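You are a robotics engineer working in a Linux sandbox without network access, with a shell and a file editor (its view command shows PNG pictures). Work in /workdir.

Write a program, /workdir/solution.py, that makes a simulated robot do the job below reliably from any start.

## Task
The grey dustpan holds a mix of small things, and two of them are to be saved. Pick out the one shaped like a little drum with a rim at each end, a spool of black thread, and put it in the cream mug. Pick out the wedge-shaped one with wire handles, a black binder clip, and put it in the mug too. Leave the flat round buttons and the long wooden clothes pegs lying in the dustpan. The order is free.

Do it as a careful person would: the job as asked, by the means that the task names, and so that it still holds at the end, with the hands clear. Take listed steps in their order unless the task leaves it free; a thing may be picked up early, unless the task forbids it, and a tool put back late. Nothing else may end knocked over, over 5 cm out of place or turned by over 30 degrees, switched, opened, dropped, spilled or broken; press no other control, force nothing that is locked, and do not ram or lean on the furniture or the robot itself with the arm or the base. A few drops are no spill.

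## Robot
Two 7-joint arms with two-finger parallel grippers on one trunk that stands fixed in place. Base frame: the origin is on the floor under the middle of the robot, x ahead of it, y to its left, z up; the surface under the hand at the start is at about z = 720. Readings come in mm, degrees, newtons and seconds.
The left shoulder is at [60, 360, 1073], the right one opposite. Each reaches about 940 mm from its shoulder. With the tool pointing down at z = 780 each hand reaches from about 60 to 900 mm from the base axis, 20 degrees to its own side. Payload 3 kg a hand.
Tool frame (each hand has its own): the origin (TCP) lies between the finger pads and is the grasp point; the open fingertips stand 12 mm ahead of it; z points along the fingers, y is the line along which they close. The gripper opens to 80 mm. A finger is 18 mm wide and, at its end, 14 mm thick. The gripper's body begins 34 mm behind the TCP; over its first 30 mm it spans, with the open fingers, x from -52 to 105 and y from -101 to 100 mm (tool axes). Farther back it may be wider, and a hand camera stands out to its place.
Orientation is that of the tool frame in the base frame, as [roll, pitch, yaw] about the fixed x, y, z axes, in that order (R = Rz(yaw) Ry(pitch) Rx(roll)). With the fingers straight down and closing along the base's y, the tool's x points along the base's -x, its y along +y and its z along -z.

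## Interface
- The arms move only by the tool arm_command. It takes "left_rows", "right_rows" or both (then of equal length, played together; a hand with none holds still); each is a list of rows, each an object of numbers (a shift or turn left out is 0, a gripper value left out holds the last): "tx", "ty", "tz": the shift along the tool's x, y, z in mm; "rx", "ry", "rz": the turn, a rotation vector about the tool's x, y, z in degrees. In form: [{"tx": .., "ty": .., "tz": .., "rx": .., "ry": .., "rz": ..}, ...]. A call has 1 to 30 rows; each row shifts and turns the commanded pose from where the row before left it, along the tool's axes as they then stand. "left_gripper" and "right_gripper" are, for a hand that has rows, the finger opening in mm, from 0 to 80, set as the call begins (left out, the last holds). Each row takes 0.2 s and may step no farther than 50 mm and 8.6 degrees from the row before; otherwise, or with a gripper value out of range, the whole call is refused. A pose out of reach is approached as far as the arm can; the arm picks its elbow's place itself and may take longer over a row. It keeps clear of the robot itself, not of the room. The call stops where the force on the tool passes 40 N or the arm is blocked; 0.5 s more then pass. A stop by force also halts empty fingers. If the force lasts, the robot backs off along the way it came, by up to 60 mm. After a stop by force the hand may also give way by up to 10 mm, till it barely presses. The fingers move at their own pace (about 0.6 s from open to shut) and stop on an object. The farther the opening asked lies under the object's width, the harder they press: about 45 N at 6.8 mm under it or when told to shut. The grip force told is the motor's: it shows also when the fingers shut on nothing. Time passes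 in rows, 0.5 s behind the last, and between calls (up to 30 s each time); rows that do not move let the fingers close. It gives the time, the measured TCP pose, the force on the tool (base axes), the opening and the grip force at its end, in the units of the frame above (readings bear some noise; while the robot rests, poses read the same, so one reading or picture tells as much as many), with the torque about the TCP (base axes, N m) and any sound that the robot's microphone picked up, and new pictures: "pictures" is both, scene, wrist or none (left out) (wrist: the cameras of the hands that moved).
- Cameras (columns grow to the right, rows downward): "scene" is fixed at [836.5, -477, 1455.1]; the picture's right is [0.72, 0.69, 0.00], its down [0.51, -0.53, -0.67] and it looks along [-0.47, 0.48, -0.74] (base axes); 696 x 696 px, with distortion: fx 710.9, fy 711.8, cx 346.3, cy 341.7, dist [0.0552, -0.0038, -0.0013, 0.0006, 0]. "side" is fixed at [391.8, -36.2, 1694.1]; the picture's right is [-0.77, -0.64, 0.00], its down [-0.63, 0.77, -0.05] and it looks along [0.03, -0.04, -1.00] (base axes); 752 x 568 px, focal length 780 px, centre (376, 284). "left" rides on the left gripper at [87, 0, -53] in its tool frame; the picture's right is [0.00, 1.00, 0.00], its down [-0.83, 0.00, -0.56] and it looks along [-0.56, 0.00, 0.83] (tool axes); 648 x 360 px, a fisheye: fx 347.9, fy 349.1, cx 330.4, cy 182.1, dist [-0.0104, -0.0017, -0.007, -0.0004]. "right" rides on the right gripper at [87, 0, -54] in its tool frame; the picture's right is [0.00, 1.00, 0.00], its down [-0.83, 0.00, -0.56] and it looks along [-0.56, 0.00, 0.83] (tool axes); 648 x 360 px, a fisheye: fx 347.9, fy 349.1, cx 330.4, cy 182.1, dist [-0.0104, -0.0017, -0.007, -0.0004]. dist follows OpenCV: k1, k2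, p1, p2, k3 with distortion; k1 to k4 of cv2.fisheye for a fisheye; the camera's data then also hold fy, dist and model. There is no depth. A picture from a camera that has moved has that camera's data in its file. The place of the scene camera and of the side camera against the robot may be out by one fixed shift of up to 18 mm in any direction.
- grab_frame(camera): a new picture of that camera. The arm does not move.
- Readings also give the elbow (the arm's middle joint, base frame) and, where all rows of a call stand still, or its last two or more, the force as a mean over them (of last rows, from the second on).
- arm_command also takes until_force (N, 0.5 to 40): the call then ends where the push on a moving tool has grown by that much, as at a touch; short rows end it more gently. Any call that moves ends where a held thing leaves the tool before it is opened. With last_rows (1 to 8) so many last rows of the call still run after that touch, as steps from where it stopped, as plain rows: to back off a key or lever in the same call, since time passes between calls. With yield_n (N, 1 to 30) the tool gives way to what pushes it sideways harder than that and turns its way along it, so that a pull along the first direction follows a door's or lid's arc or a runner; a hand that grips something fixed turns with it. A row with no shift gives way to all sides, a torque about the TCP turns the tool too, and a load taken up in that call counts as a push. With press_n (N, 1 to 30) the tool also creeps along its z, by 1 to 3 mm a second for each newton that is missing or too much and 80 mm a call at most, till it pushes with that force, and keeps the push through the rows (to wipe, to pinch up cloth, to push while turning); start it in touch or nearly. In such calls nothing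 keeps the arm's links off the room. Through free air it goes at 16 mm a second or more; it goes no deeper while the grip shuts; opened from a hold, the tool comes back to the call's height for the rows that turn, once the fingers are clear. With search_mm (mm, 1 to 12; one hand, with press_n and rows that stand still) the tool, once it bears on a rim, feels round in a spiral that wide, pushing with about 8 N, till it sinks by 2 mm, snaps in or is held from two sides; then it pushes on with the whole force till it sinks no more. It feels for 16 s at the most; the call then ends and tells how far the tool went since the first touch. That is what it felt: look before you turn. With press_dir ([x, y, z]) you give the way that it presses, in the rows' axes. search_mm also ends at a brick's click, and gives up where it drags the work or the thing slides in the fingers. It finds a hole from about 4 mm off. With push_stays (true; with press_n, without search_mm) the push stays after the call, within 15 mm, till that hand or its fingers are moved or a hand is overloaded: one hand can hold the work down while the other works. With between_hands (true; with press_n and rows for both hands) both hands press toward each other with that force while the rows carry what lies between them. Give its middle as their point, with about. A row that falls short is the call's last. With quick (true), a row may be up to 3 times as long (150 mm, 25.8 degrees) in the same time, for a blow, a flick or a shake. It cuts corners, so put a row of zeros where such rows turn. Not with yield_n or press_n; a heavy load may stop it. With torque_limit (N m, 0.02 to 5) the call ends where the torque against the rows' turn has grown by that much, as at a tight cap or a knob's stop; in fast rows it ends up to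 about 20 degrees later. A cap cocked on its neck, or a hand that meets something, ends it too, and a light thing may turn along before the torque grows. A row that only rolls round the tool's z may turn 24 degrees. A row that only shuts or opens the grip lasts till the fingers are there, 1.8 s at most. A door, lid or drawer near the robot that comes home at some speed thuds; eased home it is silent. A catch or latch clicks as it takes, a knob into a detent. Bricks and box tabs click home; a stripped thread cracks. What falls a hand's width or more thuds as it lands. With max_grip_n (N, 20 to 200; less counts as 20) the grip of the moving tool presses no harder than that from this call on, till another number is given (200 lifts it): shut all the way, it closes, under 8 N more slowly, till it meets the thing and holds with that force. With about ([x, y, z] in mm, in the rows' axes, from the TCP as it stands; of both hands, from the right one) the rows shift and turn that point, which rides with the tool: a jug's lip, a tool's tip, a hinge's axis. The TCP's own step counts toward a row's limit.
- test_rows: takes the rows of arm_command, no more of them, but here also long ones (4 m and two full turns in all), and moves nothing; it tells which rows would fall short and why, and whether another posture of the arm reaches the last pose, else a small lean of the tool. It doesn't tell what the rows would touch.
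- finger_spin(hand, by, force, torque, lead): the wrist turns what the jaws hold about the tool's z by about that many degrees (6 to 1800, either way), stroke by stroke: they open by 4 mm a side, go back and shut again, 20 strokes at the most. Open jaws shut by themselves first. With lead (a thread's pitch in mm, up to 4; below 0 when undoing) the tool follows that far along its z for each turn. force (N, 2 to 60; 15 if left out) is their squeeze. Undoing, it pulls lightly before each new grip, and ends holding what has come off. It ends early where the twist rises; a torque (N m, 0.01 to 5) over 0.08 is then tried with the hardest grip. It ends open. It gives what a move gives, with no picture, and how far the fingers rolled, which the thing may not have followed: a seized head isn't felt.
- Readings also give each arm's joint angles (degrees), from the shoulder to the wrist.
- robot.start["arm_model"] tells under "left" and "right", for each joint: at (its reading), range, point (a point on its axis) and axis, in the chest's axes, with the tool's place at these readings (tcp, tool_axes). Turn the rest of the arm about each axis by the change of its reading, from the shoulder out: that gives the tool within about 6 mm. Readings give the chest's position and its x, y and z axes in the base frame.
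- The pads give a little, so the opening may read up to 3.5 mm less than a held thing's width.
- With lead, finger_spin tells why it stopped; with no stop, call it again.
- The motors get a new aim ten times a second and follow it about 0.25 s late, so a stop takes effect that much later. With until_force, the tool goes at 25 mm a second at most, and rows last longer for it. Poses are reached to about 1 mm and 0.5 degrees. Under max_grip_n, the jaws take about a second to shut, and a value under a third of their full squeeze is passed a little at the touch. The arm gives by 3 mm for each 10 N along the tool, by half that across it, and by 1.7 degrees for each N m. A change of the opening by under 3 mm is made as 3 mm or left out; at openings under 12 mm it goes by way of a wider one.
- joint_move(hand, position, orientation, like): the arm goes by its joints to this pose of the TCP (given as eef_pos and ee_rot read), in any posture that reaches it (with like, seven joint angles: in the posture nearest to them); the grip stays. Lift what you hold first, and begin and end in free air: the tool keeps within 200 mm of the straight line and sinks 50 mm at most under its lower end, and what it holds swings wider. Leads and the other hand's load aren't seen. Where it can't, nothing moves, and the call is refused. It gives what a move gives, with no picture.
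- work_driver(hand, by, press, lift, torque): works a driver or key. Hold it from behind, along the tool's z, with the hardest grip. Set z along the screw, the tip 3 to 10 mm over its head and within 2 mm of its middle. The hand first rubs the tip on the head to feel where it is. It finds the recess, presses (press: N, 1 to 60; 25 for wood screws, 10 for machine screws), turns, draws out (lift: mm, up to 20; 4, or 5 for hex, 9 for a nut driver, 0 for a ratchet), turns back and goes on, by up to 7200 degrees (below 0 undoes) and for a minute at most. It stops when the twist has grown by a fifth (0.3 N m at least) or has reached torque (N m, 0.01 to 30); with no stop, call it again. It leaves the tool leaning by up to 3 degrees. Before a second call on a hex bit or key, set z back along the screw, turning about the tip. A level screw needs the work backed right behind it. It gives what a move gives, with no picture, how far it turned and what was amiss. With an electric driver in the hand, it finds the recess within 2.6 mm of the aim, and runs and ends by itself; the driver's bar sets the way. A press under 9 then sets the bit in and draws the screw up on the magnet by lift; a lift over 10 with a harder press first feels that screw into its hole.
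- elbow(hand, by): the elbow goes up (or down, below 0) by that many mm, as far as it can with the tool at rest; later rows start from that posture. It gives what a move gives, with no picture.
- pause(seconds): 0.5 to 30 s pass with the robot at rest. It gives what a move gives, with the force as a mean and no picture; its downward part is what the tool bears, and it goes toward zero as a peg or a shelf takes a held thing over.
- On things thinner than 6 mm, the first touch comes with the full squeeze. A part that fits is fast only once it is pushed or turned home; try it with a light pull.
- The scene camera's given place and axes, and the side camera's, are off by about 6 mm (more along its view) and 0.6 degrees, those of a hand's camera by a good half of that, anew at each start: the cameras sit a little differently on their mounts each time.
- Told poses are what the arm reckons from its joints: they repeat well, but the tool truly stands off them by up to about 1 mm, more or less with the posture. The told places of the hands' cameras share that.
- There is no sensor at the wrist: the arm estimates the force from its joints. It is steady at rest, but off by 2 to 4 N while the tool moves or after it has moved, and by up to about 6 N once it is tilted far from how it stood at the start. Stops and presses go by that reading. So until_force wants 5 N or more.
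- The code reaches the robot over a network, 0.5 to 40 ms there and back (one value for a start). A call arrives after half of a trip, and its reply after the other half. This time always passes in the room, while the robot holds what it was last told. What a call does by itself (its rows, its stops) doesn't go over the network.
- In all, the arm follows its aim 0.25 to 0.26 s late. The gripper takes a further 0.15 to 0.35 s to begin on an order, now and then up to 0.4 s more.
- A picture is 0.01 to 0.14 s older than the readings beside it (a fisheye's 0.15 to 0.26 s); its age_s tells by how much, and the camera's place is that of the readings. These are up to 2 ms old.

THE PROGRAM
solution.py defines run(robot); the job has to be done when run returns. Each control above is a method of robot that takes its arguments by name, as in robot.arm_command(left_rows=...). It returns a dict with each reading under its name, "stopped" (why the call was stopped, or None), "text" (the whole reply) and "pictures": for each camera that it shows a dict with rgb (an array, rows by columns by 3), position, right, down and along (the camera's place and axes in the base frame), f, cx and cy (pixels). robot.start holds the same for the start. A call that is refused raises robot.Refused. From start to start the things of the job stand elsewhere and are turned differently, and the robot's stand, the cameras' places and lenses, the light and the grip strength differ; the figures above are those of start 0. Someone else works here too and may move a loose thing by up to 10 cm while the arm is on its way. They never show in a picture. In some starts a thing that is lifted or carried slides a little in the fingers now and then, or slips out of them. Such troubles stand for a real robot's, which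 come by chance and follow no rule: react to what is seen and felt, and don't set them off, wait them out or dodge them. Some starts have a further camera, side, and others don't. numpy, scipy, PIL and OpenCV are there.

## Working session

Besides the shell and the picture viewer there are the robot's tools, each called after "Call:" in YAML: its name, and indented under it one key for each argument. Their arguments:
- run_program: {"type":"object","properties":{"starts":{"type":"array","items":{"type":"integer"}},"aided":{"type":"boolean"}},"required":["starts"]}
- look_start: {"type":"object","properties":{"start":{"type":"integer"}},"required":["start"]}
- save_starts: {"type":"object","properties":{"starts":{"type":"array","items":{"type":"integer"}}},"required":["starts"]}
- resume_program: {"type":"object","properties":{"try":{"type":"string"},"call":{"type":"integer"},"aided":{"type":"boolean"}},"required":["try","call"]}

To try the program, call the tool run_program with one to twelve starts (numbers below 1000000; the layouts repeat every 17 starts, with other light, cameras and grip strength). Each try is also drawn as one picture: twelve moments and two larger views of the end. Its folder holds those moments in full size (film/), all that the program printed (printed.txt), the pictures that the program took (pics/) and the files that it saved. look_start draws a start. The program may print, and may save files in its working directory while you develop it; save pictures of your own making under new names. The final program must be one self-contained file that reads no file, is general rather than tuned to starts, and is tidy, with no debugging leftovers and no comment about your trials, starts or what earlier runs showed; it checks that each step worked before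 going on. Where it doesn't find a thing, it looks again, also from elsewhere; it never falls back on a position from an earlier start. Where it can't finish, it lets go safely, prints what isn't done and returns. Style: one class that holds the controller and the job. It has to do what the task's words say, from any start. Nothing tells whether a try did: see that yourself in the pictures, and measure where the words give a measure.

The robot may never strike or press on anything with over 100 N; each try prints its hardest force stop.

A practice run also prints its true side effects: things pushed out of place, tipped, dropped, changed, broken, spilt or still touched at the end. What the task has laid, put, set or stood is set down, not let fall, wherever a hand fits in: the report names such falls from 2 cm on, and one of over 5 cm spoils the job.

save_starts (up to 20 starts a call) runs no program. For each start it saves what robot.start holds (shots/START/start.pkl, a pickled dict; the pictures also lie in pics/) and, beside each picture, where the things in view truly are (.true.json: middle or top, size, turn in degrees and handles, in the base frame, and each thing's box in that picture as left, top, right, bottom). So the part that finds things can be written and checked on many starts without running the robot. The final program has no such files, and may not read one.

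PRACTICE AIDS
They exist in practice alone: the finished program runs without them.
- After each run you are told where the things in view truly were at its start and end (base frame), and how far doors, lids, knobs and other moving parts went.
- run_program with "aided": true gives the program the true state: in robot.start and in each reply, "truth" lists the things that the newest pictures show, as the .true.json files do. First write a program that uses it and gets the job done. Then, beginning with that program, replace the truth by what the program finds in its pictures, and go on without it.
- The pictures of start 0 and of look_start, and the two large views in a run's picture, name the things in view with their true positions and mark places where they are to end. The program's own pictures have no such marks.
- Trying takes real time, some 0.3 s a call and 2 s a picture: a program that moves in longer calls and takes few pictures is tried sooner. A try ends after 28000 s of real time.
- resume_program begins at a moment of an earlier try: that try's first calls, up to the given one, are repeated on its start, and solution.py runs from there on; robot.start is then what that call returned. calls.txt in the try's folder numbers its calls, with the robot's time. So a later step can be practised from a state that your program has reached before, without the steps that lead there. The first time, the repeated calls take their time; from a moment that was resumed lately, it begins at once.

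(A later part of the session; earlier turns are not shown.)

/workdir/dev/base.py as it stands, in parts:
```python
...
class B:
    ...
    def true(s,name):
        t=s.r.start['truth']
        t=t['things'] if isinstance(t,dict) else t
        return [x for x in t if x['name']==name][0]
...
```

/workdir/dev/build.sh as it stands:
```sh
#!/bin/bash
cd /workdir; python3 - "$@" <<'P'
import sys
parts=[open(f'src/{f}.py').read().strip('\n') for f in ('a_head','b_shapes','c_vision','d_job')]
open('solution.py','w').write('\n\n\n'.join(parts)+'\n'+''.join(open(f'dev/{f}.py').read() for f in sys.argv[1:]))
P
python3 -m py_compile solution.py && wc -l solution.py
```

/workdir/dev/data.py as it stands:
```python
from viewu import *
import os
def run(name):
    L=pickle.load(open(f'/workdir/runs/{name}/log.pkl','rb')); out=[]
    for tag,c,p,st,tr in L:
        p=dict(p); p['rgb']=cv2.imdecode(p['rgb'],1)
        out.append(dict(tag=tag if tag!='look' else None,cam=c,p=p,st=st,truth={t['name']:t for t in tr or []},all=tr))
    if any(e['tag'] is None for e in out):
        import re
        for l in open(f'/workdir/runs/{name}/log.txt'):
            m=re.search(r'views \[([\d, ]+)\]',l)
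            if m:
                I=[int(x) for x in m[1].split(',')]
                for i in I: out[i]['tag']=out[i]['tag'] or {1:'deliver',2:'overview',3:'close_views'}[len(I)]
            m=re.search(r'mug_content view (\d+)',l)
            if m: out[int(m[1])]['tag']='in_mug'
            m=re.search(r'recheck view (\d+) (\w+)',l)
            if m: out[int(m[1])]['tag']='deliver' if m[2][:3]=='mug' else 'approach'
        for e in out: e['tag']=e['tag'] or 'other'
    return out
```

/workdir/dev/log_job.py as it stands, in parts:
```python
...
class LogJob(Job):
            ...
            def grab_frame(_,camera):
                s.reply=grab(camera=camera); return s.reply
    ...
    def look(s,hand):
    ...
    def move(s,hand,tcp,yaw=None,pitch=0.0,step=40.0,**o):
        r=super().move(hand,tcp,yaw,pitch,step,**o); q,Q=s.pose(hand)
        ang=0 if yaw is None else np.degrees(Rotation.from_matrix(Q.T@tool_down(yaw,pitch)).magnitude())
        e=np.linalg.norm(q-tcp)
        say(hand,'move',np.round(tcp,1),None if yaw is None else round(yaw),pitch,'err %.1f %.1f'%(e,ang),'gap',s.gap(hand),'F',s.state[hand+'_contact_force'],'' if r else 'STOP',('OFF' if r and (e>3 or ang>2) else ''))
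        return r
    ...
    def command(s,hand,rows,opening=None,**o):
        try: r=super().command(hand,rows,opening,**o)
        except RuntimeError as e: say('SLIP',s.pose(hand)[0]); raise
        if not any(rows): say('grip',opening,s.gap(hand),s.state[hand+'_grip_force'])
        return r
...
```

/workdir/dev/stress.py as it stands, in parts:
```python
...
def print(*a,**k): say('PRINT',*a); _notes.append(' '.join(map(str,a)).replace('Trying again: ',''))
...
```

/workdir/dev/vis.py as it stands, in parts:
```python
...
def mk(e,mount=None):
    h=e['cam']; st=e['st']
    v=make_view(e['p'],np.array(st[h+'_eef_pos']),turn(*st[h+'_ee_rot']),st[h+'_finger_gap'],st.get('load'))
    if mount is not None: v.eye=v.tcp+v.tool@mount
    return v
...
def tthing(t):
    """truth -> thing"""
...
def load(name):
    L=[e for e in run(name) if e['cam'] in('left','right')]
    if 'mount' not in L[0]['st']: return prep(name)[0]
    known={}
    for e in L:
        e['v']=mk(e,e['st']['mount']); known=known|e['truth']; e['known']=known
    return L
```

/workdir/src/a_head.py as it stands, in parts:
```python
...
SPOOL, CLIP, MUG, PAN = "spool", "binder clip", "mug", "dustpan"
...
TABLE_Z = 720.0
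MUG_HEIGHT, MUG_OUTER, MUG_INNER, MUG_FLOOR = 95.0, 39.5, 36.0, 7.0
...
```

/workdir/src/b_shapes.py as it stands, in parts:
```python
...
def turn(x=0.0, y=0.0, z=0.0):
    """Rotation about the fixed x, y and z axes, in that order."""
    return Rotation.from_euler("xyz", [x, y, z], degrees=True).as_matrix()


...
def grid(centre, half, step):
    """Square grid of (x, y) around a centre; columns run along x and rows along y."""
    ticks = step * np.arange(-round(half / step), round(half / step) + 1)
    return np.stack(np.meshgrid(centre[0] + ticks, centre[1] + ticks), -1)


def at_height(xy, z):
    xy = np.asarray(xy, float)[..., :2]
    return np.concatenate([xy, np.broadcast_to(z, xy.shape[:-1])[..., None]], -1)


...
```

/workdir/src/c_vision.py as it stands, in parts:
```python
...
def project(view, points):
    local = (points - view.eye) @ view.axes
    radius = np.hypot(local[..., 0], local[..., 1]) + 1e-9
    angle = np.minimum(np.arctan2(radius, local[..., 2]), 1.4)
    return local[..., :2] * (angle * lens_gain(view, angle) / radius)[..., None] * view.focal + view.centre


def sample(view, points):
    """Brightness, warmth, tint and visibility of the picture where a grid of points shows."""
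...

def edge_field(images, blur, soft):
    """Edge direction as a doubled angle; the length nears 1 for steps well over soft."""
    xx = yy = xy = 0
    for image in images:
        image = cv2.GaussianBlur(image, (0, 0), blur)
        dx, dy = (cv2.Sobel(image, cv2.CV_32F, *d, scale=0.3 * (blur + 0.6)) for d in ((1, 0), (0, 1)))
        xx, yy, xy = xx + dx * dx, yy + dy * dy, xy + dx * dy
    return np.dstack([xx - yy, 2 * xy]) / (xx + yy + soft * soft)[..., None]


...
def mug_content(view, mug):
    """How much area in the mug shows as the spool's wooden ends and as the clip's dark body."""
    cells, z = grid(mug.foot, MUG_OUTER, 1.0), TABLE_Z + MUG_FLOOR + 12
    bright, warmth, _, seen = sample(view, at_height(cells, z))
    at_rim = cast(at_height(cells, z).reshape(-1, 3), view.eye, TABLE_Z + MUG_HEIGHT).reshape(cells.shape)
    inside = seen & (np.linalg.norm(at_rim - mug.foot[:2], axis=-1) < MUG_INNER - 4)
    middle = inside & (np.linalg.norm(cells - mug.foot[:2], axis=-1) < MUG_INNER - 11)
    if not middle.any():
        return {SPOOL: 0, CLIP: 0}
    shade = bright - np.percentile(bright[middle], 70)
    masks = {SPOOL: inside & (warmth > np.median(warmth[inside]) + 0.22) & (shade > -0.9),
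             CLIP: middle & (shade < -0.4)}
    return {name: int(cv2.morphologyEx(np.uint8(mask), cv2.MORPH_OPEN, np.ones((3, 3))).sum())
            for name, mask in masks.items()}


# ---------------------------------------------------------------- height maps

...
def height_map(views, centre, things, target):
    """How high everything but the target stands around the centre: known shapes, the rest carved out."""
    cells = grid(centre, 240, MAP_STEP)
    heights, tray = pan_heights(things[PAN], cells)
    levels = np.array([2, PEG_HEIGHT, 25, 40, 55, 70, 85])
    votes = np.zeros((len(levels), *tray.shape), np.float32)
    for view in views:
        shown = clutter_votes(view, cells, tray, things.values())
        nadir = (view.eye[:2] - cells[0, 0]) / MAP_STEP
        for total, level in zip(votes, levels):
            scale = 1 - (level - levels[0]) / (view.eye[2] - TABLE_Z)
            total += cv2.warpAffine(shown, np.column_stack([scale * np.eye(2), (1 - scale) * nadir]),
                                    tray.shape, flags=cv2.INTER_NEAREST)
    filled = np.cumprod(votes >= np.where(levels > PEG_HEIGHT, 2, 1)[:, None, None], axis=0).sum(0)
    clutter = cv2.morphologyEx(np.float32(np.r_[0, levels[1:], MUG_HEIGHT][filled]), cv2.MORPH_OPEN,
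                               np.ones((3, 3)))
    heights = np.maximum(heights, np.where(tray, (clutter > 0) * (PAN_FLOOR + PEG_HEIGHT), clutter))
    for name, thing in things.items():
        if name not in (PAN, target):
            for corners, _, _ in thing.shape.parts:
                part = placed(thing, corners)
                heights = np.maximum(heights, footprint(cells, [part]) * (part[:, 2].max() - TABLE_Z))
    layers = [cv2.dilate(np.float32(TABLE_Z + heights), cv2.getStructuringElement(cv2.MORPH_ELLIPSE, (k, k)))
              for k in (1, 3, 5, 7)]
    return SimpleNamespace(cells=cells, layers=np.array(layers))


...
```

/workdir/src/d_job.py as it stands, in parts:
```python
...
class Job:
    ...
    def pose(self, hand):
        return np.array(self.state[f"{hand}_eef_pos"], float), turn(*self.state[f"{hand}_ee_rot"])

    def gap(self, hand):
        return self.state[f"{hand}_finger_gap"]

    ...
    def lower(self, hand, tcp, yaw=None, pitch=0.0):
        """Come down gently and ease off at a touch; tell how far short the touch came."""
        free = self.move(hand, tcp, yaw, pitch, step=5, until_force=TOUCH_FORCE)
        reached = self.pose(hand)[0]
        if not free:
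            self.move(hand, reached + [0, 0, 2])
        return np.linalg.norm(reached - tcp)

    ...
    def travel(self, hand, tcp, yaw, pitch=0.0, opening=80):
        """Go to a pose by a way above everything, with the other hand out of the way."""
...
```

View /workdir/dev/m.png

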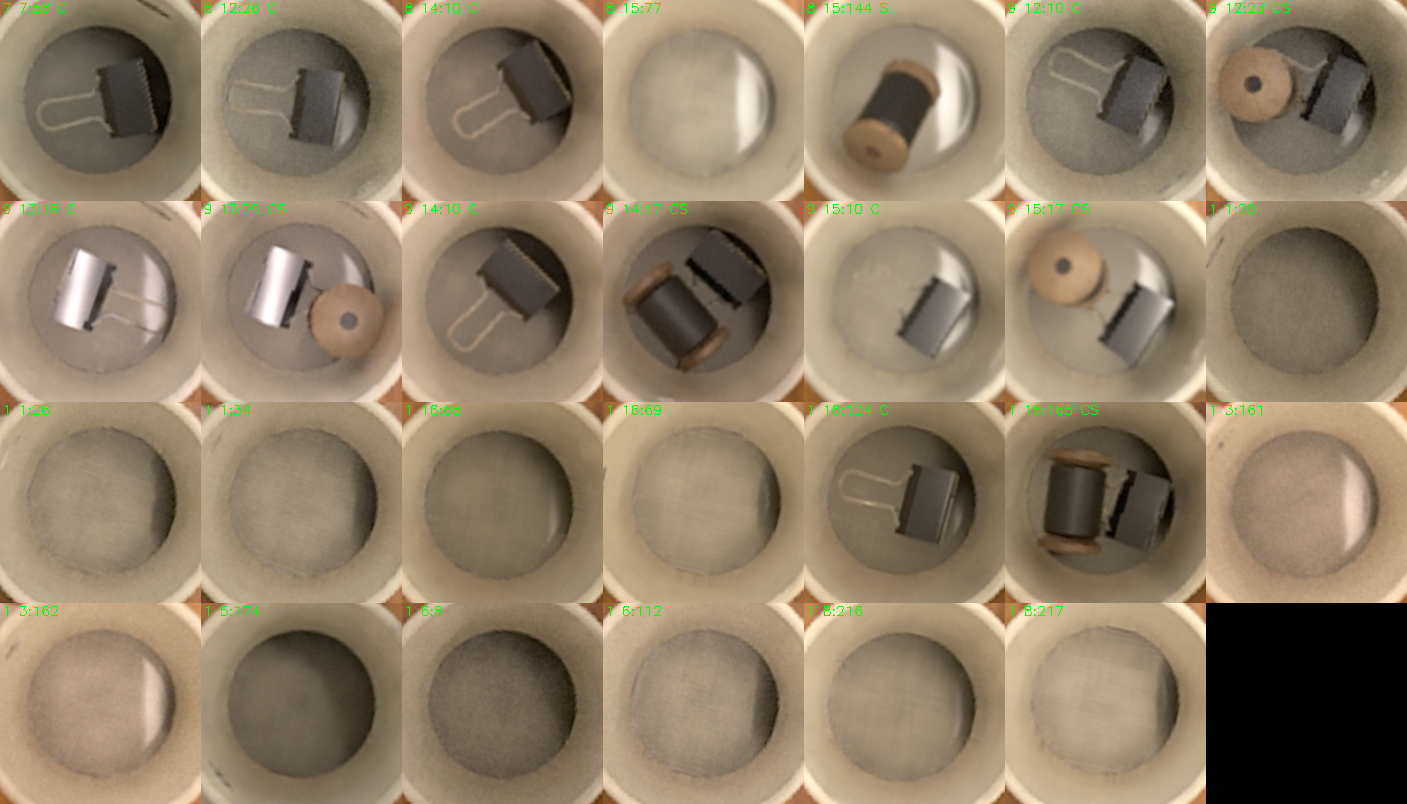

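```bash
cd /workdir/dev && cat > t22.py <<'P'
from vis import *
M=pickle.load(open('mugviews.pkl','rb'))
R={}
for m in M:
    e=m['e']; view=mk(e,e['st']['mount']); f=m['mug'][0]
    cells, z = grid(f, 55, 1.0), TABLE_Z + MUG_FLOOR + 12
    bright, warmth, _, seen = sample(view, at_height(cells, z))
    for rad in (22,25,28,32):
      for k in (9,21):
        for th in (.2,.3):
            mid=seen&(np.linalg.norm(cells-f[:2],axis=-1)<rad)
            bh=cv2.morphologyEx(np.where(mid,bright,0).astype(np.float32),cv2.MORPH_BLACKHAT,cv2.getStructuringElement(cv2.MORPH_ELLIPSE,(k,k)))
            R.setdefault((rad,k,th),[]).append((m['ins']['binder clip'],m['ins']['thread spool'],int((mid&(bh>th)).sum())))
for k,v in R.items(): print(k,'pos',sorted(a for c,s,a in v if c and not s),'neg',sorted(a for c,s,a in v if not c and not s)[-4:])
P
python3 t22.py
```

```text
(22, 9, 0.2) pos [98, 108, 114, 131, 134, 137, 145, 160] neg [0, 0, 0, 0]
(22, 9, 0.3) pos [56, 68, 75, 104, 107, 113, 116, 139] neg [0, 0, 0, 0]
(22, 21, 0.2) pos [181, 251, 390, 416, 495, 599, 615, 633] neg [0, 0, 0, 0]
(22, 21, 0.3) pos [75, 152, 202, 337, 346, 348, 482, 498] neg [0, 0, 0, 0]
(25, 9, 0.2) pos [106, 111, 128, 135, 137, 146, 166, 169] neg [0, 0, 0, 0]
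(25, 9, 0.3) pos [61, 68, 83, 104, 113, 116, 121, 139] neg [0, 0, 0, 0]
(25, 21, 0.2) pos [200, 283, 468, 571, 621, 653, 714, 718] neg [0, 0, 0, 0]
(25, 21, 0.3) pos [86, 156, 367, 378, 396, 413, 510, 523] neg [0, 0, 0, 0]
(28, 9, 0.2) pos [130, 132, 134, 135, 152, 155, 166, 173] neg [0, 0, 0, 0]
(28, 9, 0.3) pos [70, 77, 84, 104, 113, 121, 123, 139] neg [0, 0, 0, 0]
(28, 21, 0.2) pos [208, 385, 523, 612, 626, 728, 733, 740] neg [0, 0, 0, 0]
(28, 21, 0.3) pos [144, 159, 382, 411, 418, 423, 516, 539] neg [0, 0, 0, 0]
(32, 9, 0.2) pos [163, 166, 337, 383, 403, 454, 458, 499] neg [61, 123, 234, 274]
(32, 9, 0.3) pos [125, 139, 234, 279, 304, 374, 383, 411] neg [27, 74, 160, 211]
(32, 21, 0.2) pos [208, 547, 723, 929, 1016, 1083, 1124, 1177] neg [107, 178, 388, 401]
(32, 21, 0.3) pos [159, 425, 435, 672, 701, 767, 826, 926] neg [32, 99, 284, 331]
```

```bash
cd /workdir && python3 - <<'P'
s=open('src/c_vision.py').read()
a=s.index("    shade = bright - np.percentile(bright[middle], 70)"); b=s.index("# ---------------------------------------------------------------- height maps")
s=s[:a]+'''    lit = bright > np.percentile(bright[middle], 70) - 0.9
    wood = inside & lit & (warmth > np.median(warmth[inside]) + 0.22)
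    sunken = cv2.morphologyEx(bright * middle, cv2.MORPH_BLACKHAT, disc(21))
    return {SPOOL: int(cv2.morphologyEx(np.uint8(wood), cv2.MORPH_OPEN, np.ones((3, 3))).sum()),
            CLIP: int((middle & (sunken > 0.2)).sum())}


'''+s[b:]
s=s.replace("cv2.getStructuringElement(cv2.MORPH_ELLIPSE, (k, k)))\n              for k in (1, 3, 5, 7)]","disc(size)) for size in (1, 3, 5, 7)]")
s=s.replace("cells, z = grid(mug.foot, MUG_OUTER, 1.0), TABLE_Z + MUG_FLOOR + 12","cells, z = grid(mug.foot, 55, 1.0), TABLE_Z + MUG_FLOOR + 12")
s=s.replace('''def edge_field(images''','''def disc(size):
    return cv2.getStructuringElement(cv2.MORPH_ELLIPSE, (size, size))


def edge_field(images''')
open('src/c_vision.py','w').write(s)
P
cd dev && python3 - <<'P'
from vis import *
for m in pickle.load(open('mugviews.pkl','rb')):
    e=m['e']; print(''.join(c for c,b in zip('CS',m['ins'].values()) if b),list(mug_content(mk(e,e['st']['mount']),SimpleNamespace(foot=m['mug'][0])).values()),end=' | ')
P
cat > exp1.py <<'P'

class Exp(LogJob):
    def truth(s,cam='scene'):
        for c in (cam,'left'):
            for t in s.robot.grab_frame(camera=c).get('truth') or []: s.T[t['name']]=t
    def tell(s,n):
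        s.truth(); t=s.T[n]; return '%s %s yaw %s tilt %s z %s pan %s %s'%(n,t['centre'],t['yaw'],t.get('tilt'),t['foot_top_z'],s.T['dustpan']['centre'][:2],s.T['dustpan']['yaw'])
    def where(s,n):
        s.truth(); t=s.T[n]; c=np.array(t['centre'],float); a=np.radians(t['yaw']); u=np.array([np.cos(a),np.sin(a),0]); c[2]=t['foot_top_z'][1]
        return (c+15*np.array([u[1],-u[0],0]),t['yaw']-90) if n=='binder clip' else (c,t['yaw'])
    def slide(s,n,shift,mode,yaw=0,off=(0,0,0),force=5):
        h='left'; c,_=s.where(n); c=c+off
        s.travel(h,at_height(c,830),yaw,0,0); s.move(h,c+[0,0,24],step=15)
        free=s.move(h,c+[0,0,0],step=5,until_force=force); z=s.pose(h)[0][2]; F=s.state['left_contact_force']
        if mode=='pos': s.move(h,s.pose(h)[0]+[*shift,0],step=4)
        elif mode=='deep': s.move(h,s.pose(h)[0]-[0,0,1.5],step=4); s.move(h,s.pose(h)[0]+[*shift,0],step=4)
        else: s.move(h,s.pose(h)[0]+[*shift,0],step=4,press_n=mode)
        z2=s.pose(h)[0][2]; F2=s.state['left_contact_force']; s.move(h,at_height(s.pose(h)[0],830),step=15)
        d=s.where(n)[0]+off-c
        say('SLIDE',n,shift,mode,'yaw',yaw,'free',free,'tip over top %.1f %.1f'%(z-12-c[2]+off[2],z2-12-c[2]+off[2]),F,F2,'moved',np.round(d,1),s.tell(n))
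    def run(s):
        s.T={}; h='left'; s.rise=lambda hand:None
        s.travel(h,np.array([520,120,900.]),0); s.truth(); o=np.array(s.T['dustpan']['centre'],float)-[63,0,0]
        say('PAN',s.T['dustpan'])
        for x in (-135,-112,-100,-88,-76,-66,-48):
            p=o+[x,45,0]; s.travel(h,at_height(p,760),0,0,0)
            s.move(h,at_height(p,722),step=3,until_force=6); say('PROBE',x,'tip %.1f'%(s.pose(h)[0][2]-732),s.state['left_contact_force']); s.move(h,at_height(p,760))
        s.move(h,at_height(p,830))
        n='binder clip'; say('START',s.tell(n))
        for mode in ('pos','deep',6,9):
            s.slide(n,(0,30),mode); s.slide(n,(0,-30),mode,90)
        s.slide(n,(-20,25),'pos'); s.slide(n,(0,15),'pos',0,(-28,0,-9))
        # lengthwise grasp
        c,yaw=s.where(n); p=c+turn(z=yaw)@[-16,0,0]; s.travel(h,at_height(p,830),yaw+90,0,64); say('low',s.lower(h,at_height(p,723.5+14.5)))
        s.command(h,[{}]*8,0,max_grip_n=40); say('LEN gap',s.gap(h)); s.move(h,at_height(p,850),step=20); say('LEN up',s.gap(h),s.tell(n)); s.look(h)
        s.move(h,at_height(p,850)+[60,-60,0],yaw+30,step=30); s.move(h,at_height(p,850),yaw+90,step=30); say('LEN back',s.gap(h),s.tell(n))
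        s.move(h,at_height(p,760)); s.lower(h,at_height(p,723.5+14.5)); s.command(h,[{}]*8,64); s.move(h,at_height(p,830)); say('LEN down',s.tell(n))
        n='thread spool'; say('START',s.tell(n))
        s.slide(n,(0,25),'pos'); s.slide(n,(0,-25),6); s.slide(n,(20,0),'pos')
        # lay it down
        c,_=s.where(n); s.travel(h,at_height(c,830),0,0,0); s.move(h,c+[-32,0,50]); s.move(h,c+[-32,0,4]); s.move(h,c+[3,0,4],step=4); s.move(h,at_height(c,830)); say('TIPPED',s.tell(n))
        for mode,L,al in (('pos',-25,1),('pos',20,0),(6,15,1),(6,-20,0)):
            c,yaw=s.where(n); ax=turn(z=yaw+90*al)[:2,0]
            s.slide(n,tuple(np.round(L*ax)),mode,(yaw+90)%180-90)
        pickle.dump(_log,open('log.pkl','wb'))
def run(robot): Exp(robot).run()
P
cd /workdir && dev/build.sh log_job exp1 && python3 - <<'P'
import json
print([ (t['name'],t) for t in json.load(open('/workdir/shots/0/pics/000_scene.true.json'))][:1] if 0 else '')
P
ls shots/0 shots/0/pics | head -20
```

```text
C [0, 653] | C [0, 621] | C [0, 283] |  [0, 0] | S [655, 282] | C [0, 571] | CS [600, 600] | C [0, 200] | CS [742, 351] | C [0, 718] | CS [281, 606] | C [0, 468] | CS [596, 613] |  [0, 0] |  [0, 0] |  [0, 0] |  [0, 0] |  [0, 0] | C [0, 714] | CS [293, 862] |  [0, 0] |  [0, 0] |  [0, 0] |  [0, 0] |  [0, 0] |  [0, 0] |  [0, 0] | 1074 solution.py

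shots/0:
pics
start.pkl

shots/0/pics:
000_left.json
000_left.png
000_left.true.json
000_right.json
000_right.png
000_right.true.json
000_scene.json
000_scene.png
000_scene.true.json
000_side.json
000_side.png
000_side.true.json
```

Call:
run_program:
  starts: [0]
  aided: true

```text
start 0: the program ran to its end; ended at 271 s after 257 calls; force stops 0; side effects: none; picture: runs/013_start0/film.png
truly, at the start (base frame, mm): thread spool middle [540.0, 60.0, 745.0], turned 90.0 degrees; mug middle [543.0, -269.0, 767.0], turned -12.0 degrees; binder clip middle [600.0, 140.0, 732.0], turned 90.0 degrees; dustpan middle [608.0, 100.0, 752.0], turned -180.0 degrees; clothes peg middle [530.0, 181.0, 729.0], turned 90.0 degrees; button middle [530.0, 130.0, 726.0], turned 90.0 degrees; button middle [600.0, 80.0, 725.0], turned 90.0 degrees; clothes peg middle [610.0, 20.0, 728.0], turned 90.0 degrees; marker pen middle [350.0, -290.0, 729.0], turned 102.0 degrees; button middle [520.0, 10.0, 726.0], turned 90.0 degrees; tape dispenser middle [340.0, -100.0, 756.0], turned 82.0 degrees
truly, at the end (base frame, mm): thread spool middle [582.0, 28.0, 745.0], turned 86.0 degrees; mug middle [543.0, -269.0, 767.0], turned -12.0 degrees; binder clip middle [636.0, 116.0, 732.0], turned 90.0 degrees; clothes peg middle [626.0, 20.0, 728.0], turned 90.0 degrees; button middle [536.0, 11.0, 726.0], turned 89.0 degrees; button middle [616.0, 80.0, 725.0], turned 90.0 degrees; dustpan middle [626.0, 100.0, 752.0], turned 179.0 degrees; button middle [547.0, 131.0, 726.0], turned 90.0 degrees; clothes peg middle [547.0, 182.0, 729.0], turned 90.0 degrees; tape dispenser middle [340.0, -100.0, 756.0], turned 82.0 degrees; marker pen middle [350.0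, -290.0, 729.0], turned 102.0 degrees; M pouch zip pull middle [967.0, -16.0, 728.0], turned to -0.0 degrees (shut 0.0, open 175.0); M pouch zip middle [967.0, 70.0, 721.0], turned 90.0 degrees; M pouch zip slider middle [967.0, -25.0, 724.0], slid to 0.0 (shut 191.0, open 0.0)
truly, parts that move: M pouch zip pull turns from 0 (shut) to 175 (open) degrees: -0 at the start, -0 to -0 on the way, -0 at the end; M pouch zip slider slides from 191 (shut) to 0 (open) mm: 0 at the start, 0 to 0 on the way, 0 at the end
```

```bash
cd /workdir && grep -v ' move ' runs/013_start0/log.txt | sed 's/binder clip/clip/g; s/thread spool/spool/g; s/np.float64//g' | cut -c1-260
```

```text
4.7 PAN {'name': 'dustpan', 'centre': [608.0, 100.0, 752.0], 'size': [343.0, 245.0, 64.0], 'yaw': -180.0, 'tilt': 0, 'foot_top_z': [720.0, 784.0], 'handles': [[726.0, 100.0, 769.0]]}
9.5 PROBE -135 tip 0.7 [-0.5, -1.0, 0.0]
15.0 PROBE -112 tip 2.0 [0.5, -0.9, 0.4]
20.2 PROBE -100 tip 4.1 [-0.2, -0.5, 0.6]
25.4 PROBE -88 tip 6.0 [-0.5, -0.6, 0.6]
30.4 PROBE -76 tip 7.9 [-0.4, -0.9, 0.2]
35.5 PROBE -66 tip 8.5 [0.1, 0.1, 1.4]
40.7 PROBE -48 tip 5.1 [0.1, -1.0, 1.6]
43.6 START clip [601.0, 140.0, 732.0] yaw 90.0 tilt 0 z [723.0, 741.0] pan [608.0, 100.0] -180.0
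54.1 SLIDE clip (0, 30) pos yaw 0 free False tip over top -0.3 -0.7 [-0.3, -0.3, 0.8] [-0.7, -1.3, 0.4] moved [0. 0. 0.] clip [601.0, 140.0, 732.0] yaw 90.0 tilt 0 z [723.0, 741.0] pan [608.0, 100.0] -180.0
66.5 SLIDE clip (0, -30) pos yaw 90 free False tip over top 0.0 -0.1 [0.9, 0.5, 2.0] [0.5, -0.1, 0.7] moved [  0. -19.   0.] clip [601.0, 121.0, 732.0] yaw 90.0 tilt 0 z [723.0, 741.0] pan [608.0, 100.0] -180.0
80.3 SLIDE clip (0, 30) deep yaw 0 free False tip over top -0.4 -1.4 [-1.4, 0.1, 0.4] [0.8, -1.3, 3.5] moved [ 2. 26.  0.] clip [603.0, 147.0, 732.0] yaw 90.0 tilt 0 z [723.0, 741.0] pan [608.0, 100.0] -180.0
94.0 SLIDE clip (0, -30) deep yaw 90 free False tip over top -0.1 -0.3 [-0.9, -0.3, 0.6] [0.8, 1.5, 5.1] moved [ -2. -30.   0.] clip [601.0, 117.0, 732.0] yaw 90.0 tilt 0 z [723.0, 741.0] pan [608.0, 100.0] -180.0
106.5 SLIDE clip (0, 30) 6 yaw 0 free False tip over top -0.4 -1.0 [-1.1, -0.9, 0.9] [-2.0, -2.7, 6.8] moved [ 1. 28.  0.] clip [602.0, 145.0, 732.0] yaw 90.0 tilt 0 z [723.0, 741.0] pan [608.0, 100.0] -180.0
118.9 SLIDE clip (0, -30) 6 yaw 90 free False tip over top -0.2 -0.2 [0.7, -0.5, 0.3] [-0.4, 1.0, 6.6] moved [  1. -29.   0.] clip [603.0, 116.0, 732.0] yaw 90.0 tilt 0 z [723.0, 741.0] pan [608.0, 100.0] -180.0
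131.3 SLIDE clip (0, 30) 9 yaw 0 free False tip over top -0.7 -1.2 [0.8, -0.2, 0.9] [-0.8, -3.1, 10.6] moved [ 2. 27.  0.] clip [605.0, 143.0, 732.0] yaw 90.0 tilt 0 z [723.0, 741.0] pan [608.0, 100.0] -180.0
143.7 SLIDE clip (0, -30) 9 yaw 90 free False tip over top -0.1 -0.2 [-0.8, 0.3, 0.9] [-0.3, 1.2, 9.6] moved [  3. -28.  -1.] clip [608.0, 115.0, 732.0] yaw 90.0 tilt 0 z [723.0, 740.0] pan [608.0, 100.0] -180.0
156.3 SLIDE clip (-20, 25) pos yaw 0 free False tip over top 0.7 1.1 [0.1, -0.7, 1.6] [0.4, -0.4, -0.4] moved [0. 0. 0.] clip [608.0, 115.0, 732.0] yaw 90.0 tilt 0 z [723.0, 740.0] pan [608.0, 100.0] -180.0
165.7 SLIDE clip (0, 15) pos yaw 0 free False tip over top -9.0 -9.1 [0.5, 0.4, 0.9] [0.3, -0.7, 0.2] moved [1. 1. 0.] clip [609.0, 116.0, 732.0] yaw 90.0 tilt 0 z [723.0, 740.0] pan [608.0, 100.0] -180.0
173.6 low 47.30528511699296
177.2 grip 0 0.0 35.0
177.2 LEN gap 0.0
179.1 LEN up 0.0 clip [609.0, 116.0, 732.0] yaw 90.0 tilt 0 z [723.0, 740.0] pan [609.0, 100.0] -180.0
184.8 LEN back 0.0 clip [609.0, 116.0, 732.0] yaw 90.0 tilt 0 z [723.0, 740.0] pan [609.0, 100.0] -180.0
192.2 grip 64 64.7 0.1
193.8 LEN down clip [636.0, 116.0, 732.0] yaw 90.0 tilt 0 z [723.0, 740.0] pan [626.0, 100.0] 179.0
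193.8 START spool [555.0, 60.0, 745.0] yaw 89.0 tilt 0 z [724.0, 767.0] pan [626.0, 100.0] 179.0
205.2 SLIDE spool (0, 25) pos yaw 0 free False tip over top 1.0 0.8 [0.1, 0.3, -0.5] [0.6, -0.3, 0.4] moved [ 2. 11.  0.] spool [557.0, 71.0, 745.0] yaw 89.0 tilt 0 z [724.0, 767.0] pan [626.0, 100.0] 179.0
214.4 SLIDE spool (0, -25) 6 yaw 0 free False tip over top 0.9 0.9 [-0.5, -0.7, 0.8] [-0.2, 1.9, 6.6] moved [  2. -24.   0.] spool [559.0, 47.0, 745.0] yaw 88.0 tilt 0 z [724.0, 767.0] pan [626.0, 100.0] 179.0
223.4 SLIDE spool (20, 0) pos yaw 0 free False tip over top 0.7 1.1 [0.7, 0.0, 0.0] [-0.2, -0.5, 1.4] moved [1. 0. 0.] spool [560.0, 47.0, 745.0] yaw 88.0 tilt 0 z [724.0, 767.0] pan [626.0, 100.0] 179.0
232.3 TIPPED spool [585.0, 47.0, 745.0] yaw 87.0 tilt 0 z [724.0, 767.0] pan [626.0, 100.0] 179.0
243.5 SLIDE spool ((25.0), (-1.0)) pos yaw 87.0 free False tip over top 0.5 0.5 [0.6, -1.8, 1.6] [-0.4, -0.3, 1.1] moved [ 8. -1.  0.] spool [593.0, 46.0, 745.0] yaw 87.0 tilt 0 z [724.0, 767.0] pan [626.0, 100.0] 179.0
252.6 SLIDE spool ((1.0), (20.0)) pos yaw 87.0 free False tip over top 0.6 0.7 [0.6, -0.3, 1.9] [-0.2, -1.0, -0.1] moved [2. 2. 0.] spool [595.0, 48.0, 745.0] yaw 86.0 tilt 0 z [724.0, 767.0] pan [626.0, 100.0] 179.0
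261.3 SLIDE spool ((-15.0), (1.0)) 6 yaw 86.0 free False tip over top 0.5 0.7 [0.1, -0.7, 0.4] [1.1, 0.3, 5.8] moved [-13.   0.   0.] spool [582.0, 48.0, 745.0] yaw 87.0 tilt 0 z [724.0, 767.0] pan [626.0, 100.0] 179.0
270.4 SLIDE spool ((-1.0), (-20.0)) 6 yaw 87.0 free False tip over top 0.6 0.9 [0.2, 0.5, 0.7] [0.4, 0.2, 6.2] moved [  0. -20.   0.] spool [582.0, 28.0, 745.0] yaw 86.0 tilt 0 z [724.0, 767.0] pan [626.0, 100.0] 179.0
```

```bash
cd /workdir/dev && python3 - <<'P'
s=open('exp1.py').read()
a=s.index("        for x in (-135"); b=s.index("        pickle.dump")
s=s[:a]+'''        def probe(x,y,yaw):
            p=o+[x,y,0]; s.travel(h,at_height(p,795),yaw,0,0)
            s.move(h,at_height(p,760),step=4,until_force=6); say('PROBE',x,y,yaw,'tip %.1f'%(s.pose(h)[0][2]-732)); s.move(h,at_height(p,795))
        for x in (82,86,90,94): probe(x,-25,0)
        s.move(h,at_height(s.pose(h)[0],830))
        for y in (106,109,112): probe(60,y,90)
        s.move(h,at_height(s.pose(h)[0],850))
        n='binder clip'; say('START',s.tell(n))
        s.slide(n,(-28,0),6); s.slide(n,(0,25),6,0,(-28,0,-11)); s.slide(n,(0,-25),6,0,(-28,0,-11))
        for off in (0,5):
            c,yaw=s.where(n); p=c+turn(z=yaw)@[-16,off,0]; s.travel(h,at_height(p,830),yaw+90,0,64); low=s.lower(h,at_height(p,723.5+14)); say('low',low)
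            if low<6:
                s.command(h,[{}]*8,0,max_grip_n=40); say('LEN gap',s.gap(h)); s.move(h,at_height(p,850),step=20); say('LEN up',s.gap(h),s.tell(n)); s.look(h)
                s.move(h,at_height(p,850)+[60,-60,0],yaw+30,step=30); s.move(h,at_height(p,850),yaw+90,step=30); say('LEN back',s.gap(h),s.tell(n))
                s.move(h,at_height(p,760)); s.lower(h,at_height(p,723.5+14.5)); s.command(h,[{}]*8,62)
            s.move(h,at_height(p,830)); say('LEN down',s.tell(n))
        n='thread spool'; say('START',s.tell(n))
        c,_=s.where(n); s.travel(h,at_height(c,830),0,0,44); s.lower(h,at_height(c,760)); s.command(h,[{}]*8,0,max_grip_n=40); s.move(h,at_height(c,850),step=20)
        p=np.array([500,310,850.]); s.move(h,p,0,-42); s.lower(h,at_height(p,745)); s.command(h,[{}]*8,50); s.move(h,p); s.move(h,p,0,0); say('TIPPED',s.tell(n))
        for mode,L,al,ya in ((6,-25,1,0),(6,25,1,90),(6,-20,0,0),(6,20,0,90)):
            c,yaw=s.where(n); ax=turn(z=yaw+90*al)[:2,0]
            s.slide(n,tuple(np.round(L*ax).tolist()),mode,(yaw+ya+90)%180-90)
        for off in (9,):
            c,yaw=s.where(n); p=c+turn(z=yaw)@[off,0,0]; yaw=(yaw+90)%180-90; s.travel(h,at_height(p,830),yaw,0,56); low=s.lower(h,at_height(p,735)); say('low',low)
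            s.command(h,[{}]*8,0,max_grip_n=40); say('END gap',s.gap(h)); s.move(h,at_height(p,850),step=20); say('END up',s.gap(h),s.tell(n))
            s.move(h,at_height(p,760)); s.lower(h,at_height(p,735)); s.command(h,[{}]*8,62); s.move(h,at_height(p,830))
'''+s[b:]
open('exp2.py','w').write(s)
P
cd /workdir && dev/build.sh log_job exp2
```

```text
1080 solution.py
```

Call:
run_program:
  starts: [0]
  aided: true

```text
start 0: the program ran to its end; ended at 235 s after 180 calls; force stops 1, the hardest at 40 N; side effects: none; picture: runs/014_start0/film.png
truly, at the start (base frame, mm): thread spool middle [540.0, 60.0, 745.0], turned 90.0 degrees; mug middle [543.0, -269.0, 767.0], turned -12.0 degrees; binder clip middle [600.0, 140.0, 732.0], turned 90.0 degrees; dustpan middle [608.0, 100.0, 752.0], turned -180.0 degrees; clothes peg middle [530.0, 181.0, 729.0], turned 90.0 degrees; button middle [530.0, 130.0, 726.0], turned 90.0 degrees; button middle [600.0, 80.0, 725.0], turned 90.0 degrees; clothes peg middle [610.0, 20.0, 728.0], turned 90.0 degrees; marker pen middle [350.0, -290.0, 729.0], turned 102.0 degrees; button middle [520.0, 10.0, 726.0], turned 90.0 degrees; tape dispenser middle [340.0, -100.0, 756.0], turned 82.0 degrees
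truly, at the end (base frame, mm): thread spool middle [502.0, 310.0, 734.0], turned 91.0 degrees; mug middle [543.0, -269.0, 767.0], turned -12.0 degrees; binder clip middle [594.0, 166.0, 732.0], turned 90.0 degrees; clothes peg middle [532.0, 184.0, 729.0], turned 90.0 degrees; button middle [532.0, 133.0, 726.0], turned 90.0 degrees; dustpan middle [611.0, 103.0, 752.0], turned 180.0 degrees; button middle [602.0, 83.0, 725.0], turned 90.0 degrees; button middle [522.0, 13.0, 726.0], turned 90.0 degrees; clothes peg middle [612.0, 23.0, 728.0], turned 90.0 degrees; marker pen middle [350.0, -290.0, 729.0], turned 102.0 degrees
truly, parts that move: M pouch zip pull turns from 0 (shut) to 175 (open) degrees: -0 at the start, -0 to -0 on the way, -0 at the end; M pouch zip slider slides from 191 (shut) to 0 (open) mm: 0 at the start, 0 to 0 on the way, 0 at the end
```

```bash
cd /workdir && grep -v ' move ' runs/014_start0/log.txt | sed 's/binder clip/clip/g; s/thread spool/spool/g; s/np.float64//g' | cut -c1-240
```

```text
4.7 PAN {'name': 'dustpan', 'centre': [608.0, 100.0, 752.0], 'size': [343.0, 245.0, 64.0], 'yaw': -180.0, 'tilt': 0, 'foot_top_z': [720.0, 784.0], 'handles': [[726.0, 100.0, 769.0]]}
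9.7 PROBE 82 -25 0 tip 28.2
15.3 PROBE 86 -25 0 tip 28.1
20.9 PROBE 90 -25 0 tip 28.9
26.5 PROBE 94 -25 0 tip 28.0
35.7 PROBE 60 106 90 tip 28.8
41.3 PROBE 60 109 90 tip 27.8
46.9 PROBE 60 112 90 tip 28.6
49.8 START clip [600.0, 143.0, 732.0] yaw 91.0 tilt 0 z [723.0, 741.0] pan [608.0, 103.0] -179.0
62.4 SLIDE clip (-28, 0) 6 yaw 0 free False tip over top -8.6 -8.5 [0.3, -1.0, 1.6] [1.8, 0.3, 6.2] moved [-8. 24.  0.] clip [592.0, 167.0, 732.0] yaw 91.0 tilt 0 z [723.0, 741.0] pan [608.0, 103.0] -179.0
72.7 SLIDE clip (0, 25) 6 yaw 0 free False tip over top -9.9 -10.1 [-0.8, 0.5, 1.5] [-1.5, -0.3, 5.1] moved [ 2.  23.7  0. ] clip [594.0, 191.0, 732.0] yaw 90.0 tilt 0 z [723.0, 741.0] pan [608.0, 103.0] -179.0
82.8 SLIDE clip (0, -25) 6 yaw 0 free False tip over top -10.0 -10.1 [0.0, -1.4, 0.9] [-0.2, 2.0, 6.8] moved [  1. -25.   0.] clip [595.0, 166.0, 732.0] yaw 90.0 tilt 0 z [723.0, 741.0] pan [608.0, 103.0] -179.0
91.5 low 1.6278820596099741
94.1 grip 0 51.0 40.3
94.1 LEN gap 51.0
96.4 LEN up 51.0 clip [594.0, 167.0, 845.0] yaw 90.0 tilt 0 z [836.0, 853.0] pan [608.0, 103.0] -179.0
96.4   camera_mount [ 85.63191982  -2.88847799 -52.95142789] (0.2s)
102.3 LEN back 51.0 clip [594.0, 167.0, 845.0] yaw 89.0 tilt 1 z [836.0, 854.0] pan [608.0, 103.0] -179.0
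108.6 grip 62 62.2 0.0
110.3 LEN down clip [595.0, 167.0, 732.0] yaw 90.0 tilt 0 z [723.0, 741.0] pan [609.0, 104.0] -180.0
116.8 low 0.7681145747869097
119.5 grip 0 51.2 38.4
119.5 LEN gap 51.2
121.8 LEN up 51.2 clip [594.0, 166.0, 846.0] yaw 90.0 tilt 1 z [837.0, 855.0] pan [611.0, 103.0] 180.0
127.5 LEN back 51.2 clip [594.0, 167.0, 846.0] yaw 90.0 tilt 1 z [837.0, 855.0] pan [611.0, 103.0] 180.0
133.8 grip 62 62.2 0.0
135.5 LEN down clip [594.0, 166.0, 732.0] yaw 90.0 tilt 0 z [723.0, 741.0] pan [611.0, 103.0] 180.0
135.5 START spool [543.0, 63.0, 745.0] yaw 90.0 tilt 0 z [724.0, 767.0] pan [611.0, 103.0] 180.0
145.9 grip 0 28.0 40.3
159.4 grip 50 50.1 0.1
163.5 TIPPED spool [500.0, 311.0, 734.0] yaw 91.0 tilt 90 z [719.0, 749.0] pan [611.0, 103.0] 180.0
175.7 SLIDE spool (25.0, 0.0) 6 yaw -89.0 free False tip over top -6.0 -6.3 [0.1, 0.3, 0.7] [-0.5, 0.1, 4.7] moved [24.  0.  1.] spool [524.0, 311.0, 734.0] yaw 91.0 tilt 90 z [718.0, 750.0] pan [611.0, 103.0] 180.0
188.1 SLIDE spool (-25.0, -0.0) 6 yaw 1.0 free False tip over top -7.0 -7.3 [-0.5, -0.2, 1.7] [0.9, 0.8, 6.2] moved [-21.   0.   0.] spool [503.0, 311.0, 734.0] yaw 91.0 tilt 90 z [718.0, 750.0] pan [611.0, 103.0] 180.0
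200.3 SLIDE spool (0.0, -20.0) 6 yaw -89.0 free False tip over top -7.2 -7.2 [0.5, -1.2, 0.8] [0.4, 0.2, 5.2] moved [  0. -12.   4.] spool [503.0, 299.0, 734.0] yaw 91.0 tilt 90 z [714.0, 754.0] pan [611.0, 103.0] 180.0
212.7 SLIDE spool (-0.0, 20.0) 6 yaw 1.0 free False tip over top -11.0 -11.2 [0.2, -0.8, 1.5] [-1.1, -1.7, 5.9] moved [-1. 12. -4.] spool [502.0, 311.0, 734.0] yaw 91.0 tilt 90 z [718.0, 750.0] pan [611.0, 103.0] 180.0
221.4 low 0.958487517708478
224.2 grip 0 43.1 40.5
224.2 END gap 43.1
226.5 END up 43.1 spool [502.0, 310.0, 850.0] yaw 91.0 tilt 90 z [833.0, 866.0] pan [611.0, 103.0] 180.0
233.2 grip 62 61.9 0.0
```

```bash
cd /workdir && awk '$1>40 && $1<63' runs/014_start0/log.txt | cut -c1-150; grep -n -i 'force\|stop' runs/014_start0/calls.txt | cut -c1-200 | grep -v until_force | head
```

```text
41.3 left move [605. 209. 760.] None 0.0 err 0.3 0.0 gap 0.0 F [0.3, 0.0, 0.7]  
41.3 PROBE 60 109 90 tip 27.8
42.6 left move [605. 209. 795.] None 0.0 err 0.8 0.0 gap 0.0 F [-0.2, 0.0, 0.5]  
44.0 left move [605. 212. 795.] 90 0 err 0.8 0.1 gap 0.0 F [0.5, -0.2, 0.9]  
46.9 left move [605. 212. 760.] None 0.0 err 0.9 0.0 gap 0.0 F [1.0, -1.1, 0.5]  
46.9 PROBE 60 112 90 tip 28.6
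48.2 left move [605. 212. 795.] None 0.0 err 0.3 0.0 gap 0.0 F [-0.8, 0.2, 0.1]  
49.8 left move [605.1 211.7 850. ] None 0.0 err 0.9 0.0 gap 0.0 F [0.9, -1.4, 0.6]  
49.8 START binder clip [600.0, 143.0, 732.0] yaw 91.0 tilt 0 z [723.0, 741.0] pan [608.0, 103.0] -179.0
53.5 left move [615.  143.3 830. ] 0 0 err 0.3 0.2 gap 0.0 F [1.1, 0.2, 1.5]  
55.6 left move [615.  143.3 765. ] None 0.0 err 1.0 0.0 gap 0.0 F [0.1, 0.6, 1.1]  
57.4 left move [615.  143.3 741. ] None 0.0 err 3.4 0.0 gap 0.0 F [0.3, -1.0, 1.6] STOP 
60.1 left move [587.2 143.3 744.4] None 0.0 err 2.0 0.0 gap 0.0 F [1.8, 0.3, 6.2]  
62.4 left move [589.2 143.7 830. ] None 0.0 err 3.7 0.0 gap 0.0 F [-0.3, -0.5, -0.5]  OFF
62.4 SLIDE binder clip (-28, 0) 6 yaw 0 free False tip over top -8.6 -8.5 [0.3, -1.0, 1.6] [1.8, 0.3, 6.2] moved [-8. 24.  0.] binder clip [592.0, 167
```

View /workdir/runs/014_start0/film.png

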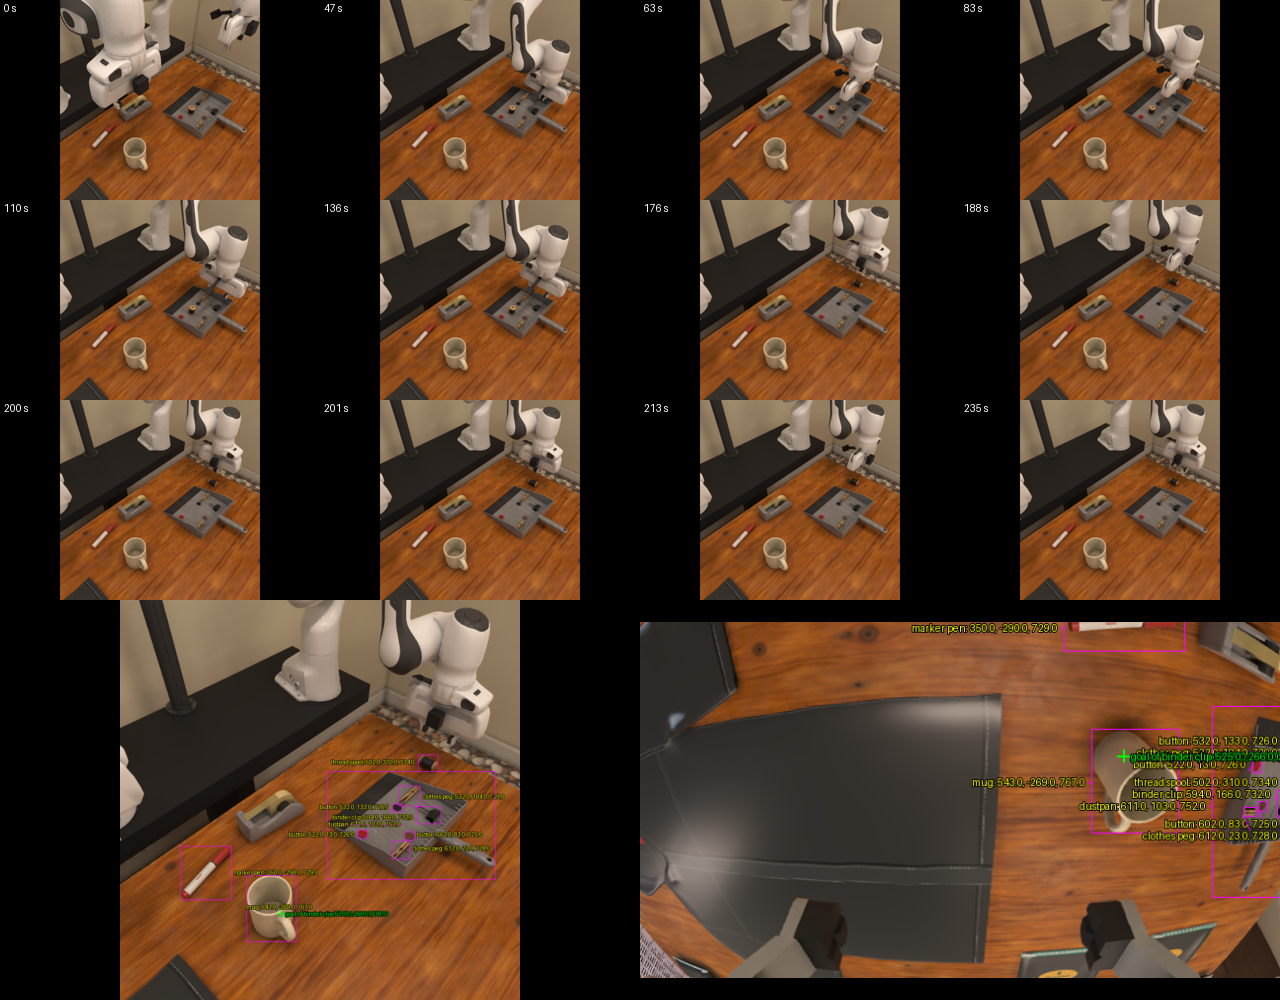

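```bash
cd /workdir && head -5 runs/014_start0/calls.txt | cut -c1-200; grep -n -i 'stop' runs/014_start0/calls.txt | cut -c1-200 | head -30; grep -E 'STOP|OFF' runs/014_start0/log.txt | cut -c1-130
```

```text
1 2.6 s arm_command
2 4.7 s arm_command
3 4.8 s grab_frame
4 4.8 s grab_frame
5 6.8 s arm_command
57.4 left move [615.  143.3 741. ] None 0.0 err 3.4 0.0 gap 0.0 F [0.3, -1.0, 1.6] STOP 
62.4 left move [589.2 143.7 830. ] None 0.0 err 3.7 0.0 gap 0.0 F [-0.3, -0.5, -0.5]  OFF
67.8 left move [579.  167.3 730. ] None 0.0 err 13.1 0.0 gap 0.0 F [-0.8, 0.5, 1.5] STOP 
72.7 left move [580.2 191.  830. ] None 0.0 err 3.3 0.0 gap 0.0 F [-1.0, 0.1, -0.4]  OFF
78.0 left move [581. 191. 730.] None 0.0 err 13.0 0.0 gap 0.0 F [0.0, -1.4, 0.9] STOP 
82.8 left move [581.8 165.8 830. ] None 0.0 err 3.9 0.0 gap 0.0 F [0.2, 0.2, -0.6]  OFF
155.5 left move [500. 310. 745.] None 0.0 err 9.8 0.0 gap 28.0 F [-0.5, 1.3, 0.4] STOP 
170.8 left move [500. 311. 749.] None 0.0 err 6.0 0.0 gap 0.0 F [0.1, 0.3, 0.7] STOP 
183.2 left move [524. 311. 750.] None 0.0 err 5.0 0.0 gap 0.0 F [-0.5, -0.2, 1.7] STOP 
195.7 left move [503. 311. 750.] None 0.0 err 4.8 0.0 gap 0.0 F [0.5, -1.2, 0.8] STOP 
200.3 left move [503.6 291.2 830. ] None 0.0 err 3.1 0.0 gap 0.0 F [0.2, -0.5, 0.8]  OFF
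208.0 left move [503. 299. 754.] None 0.0 err 1.0 0.0 gap 0.0 F [0.2, -0.8, 1.5] STOP 
```

```bash
cd /workdir/dev && cat > t23.py <<'P'
from vis import *
L=load('009_start14'); ims=[]
for i in (1,4,5,6):
    e=L[i]; pan=tthing(L[3]['known']['dustpan']); cells=grid(pan.foot+[20,0,0],150,.45)
    for z in (768,):
        px=project(e['v'],at_height(cells,z)).astype(np.float32); im=cv2.remap(e['p']['rgb'][...,::-1].copy(),px,None,cv2.INTER_CUBIC); im=(255*(im/255.)**.7).astype(np.uint8)
        for x in (94,106):
            u=int((x+130)/.45); cv2.line(im,(u,0),(u,40),(0,255,0)); cv2.line(im,(u,630),(u,667),(0,255,0))
        for y in (-118,118):
            v=int((y+150)/.45); cv2.line(im,(560,v),(600,v),(0,255,0))
        ims.append(im)
cv2.imwrite('m.png',np.vstack([np.hstack(ims[:2]),np.hstack(ims[2:])]))
P
python3 t23.py
```

```text
(no output)
```

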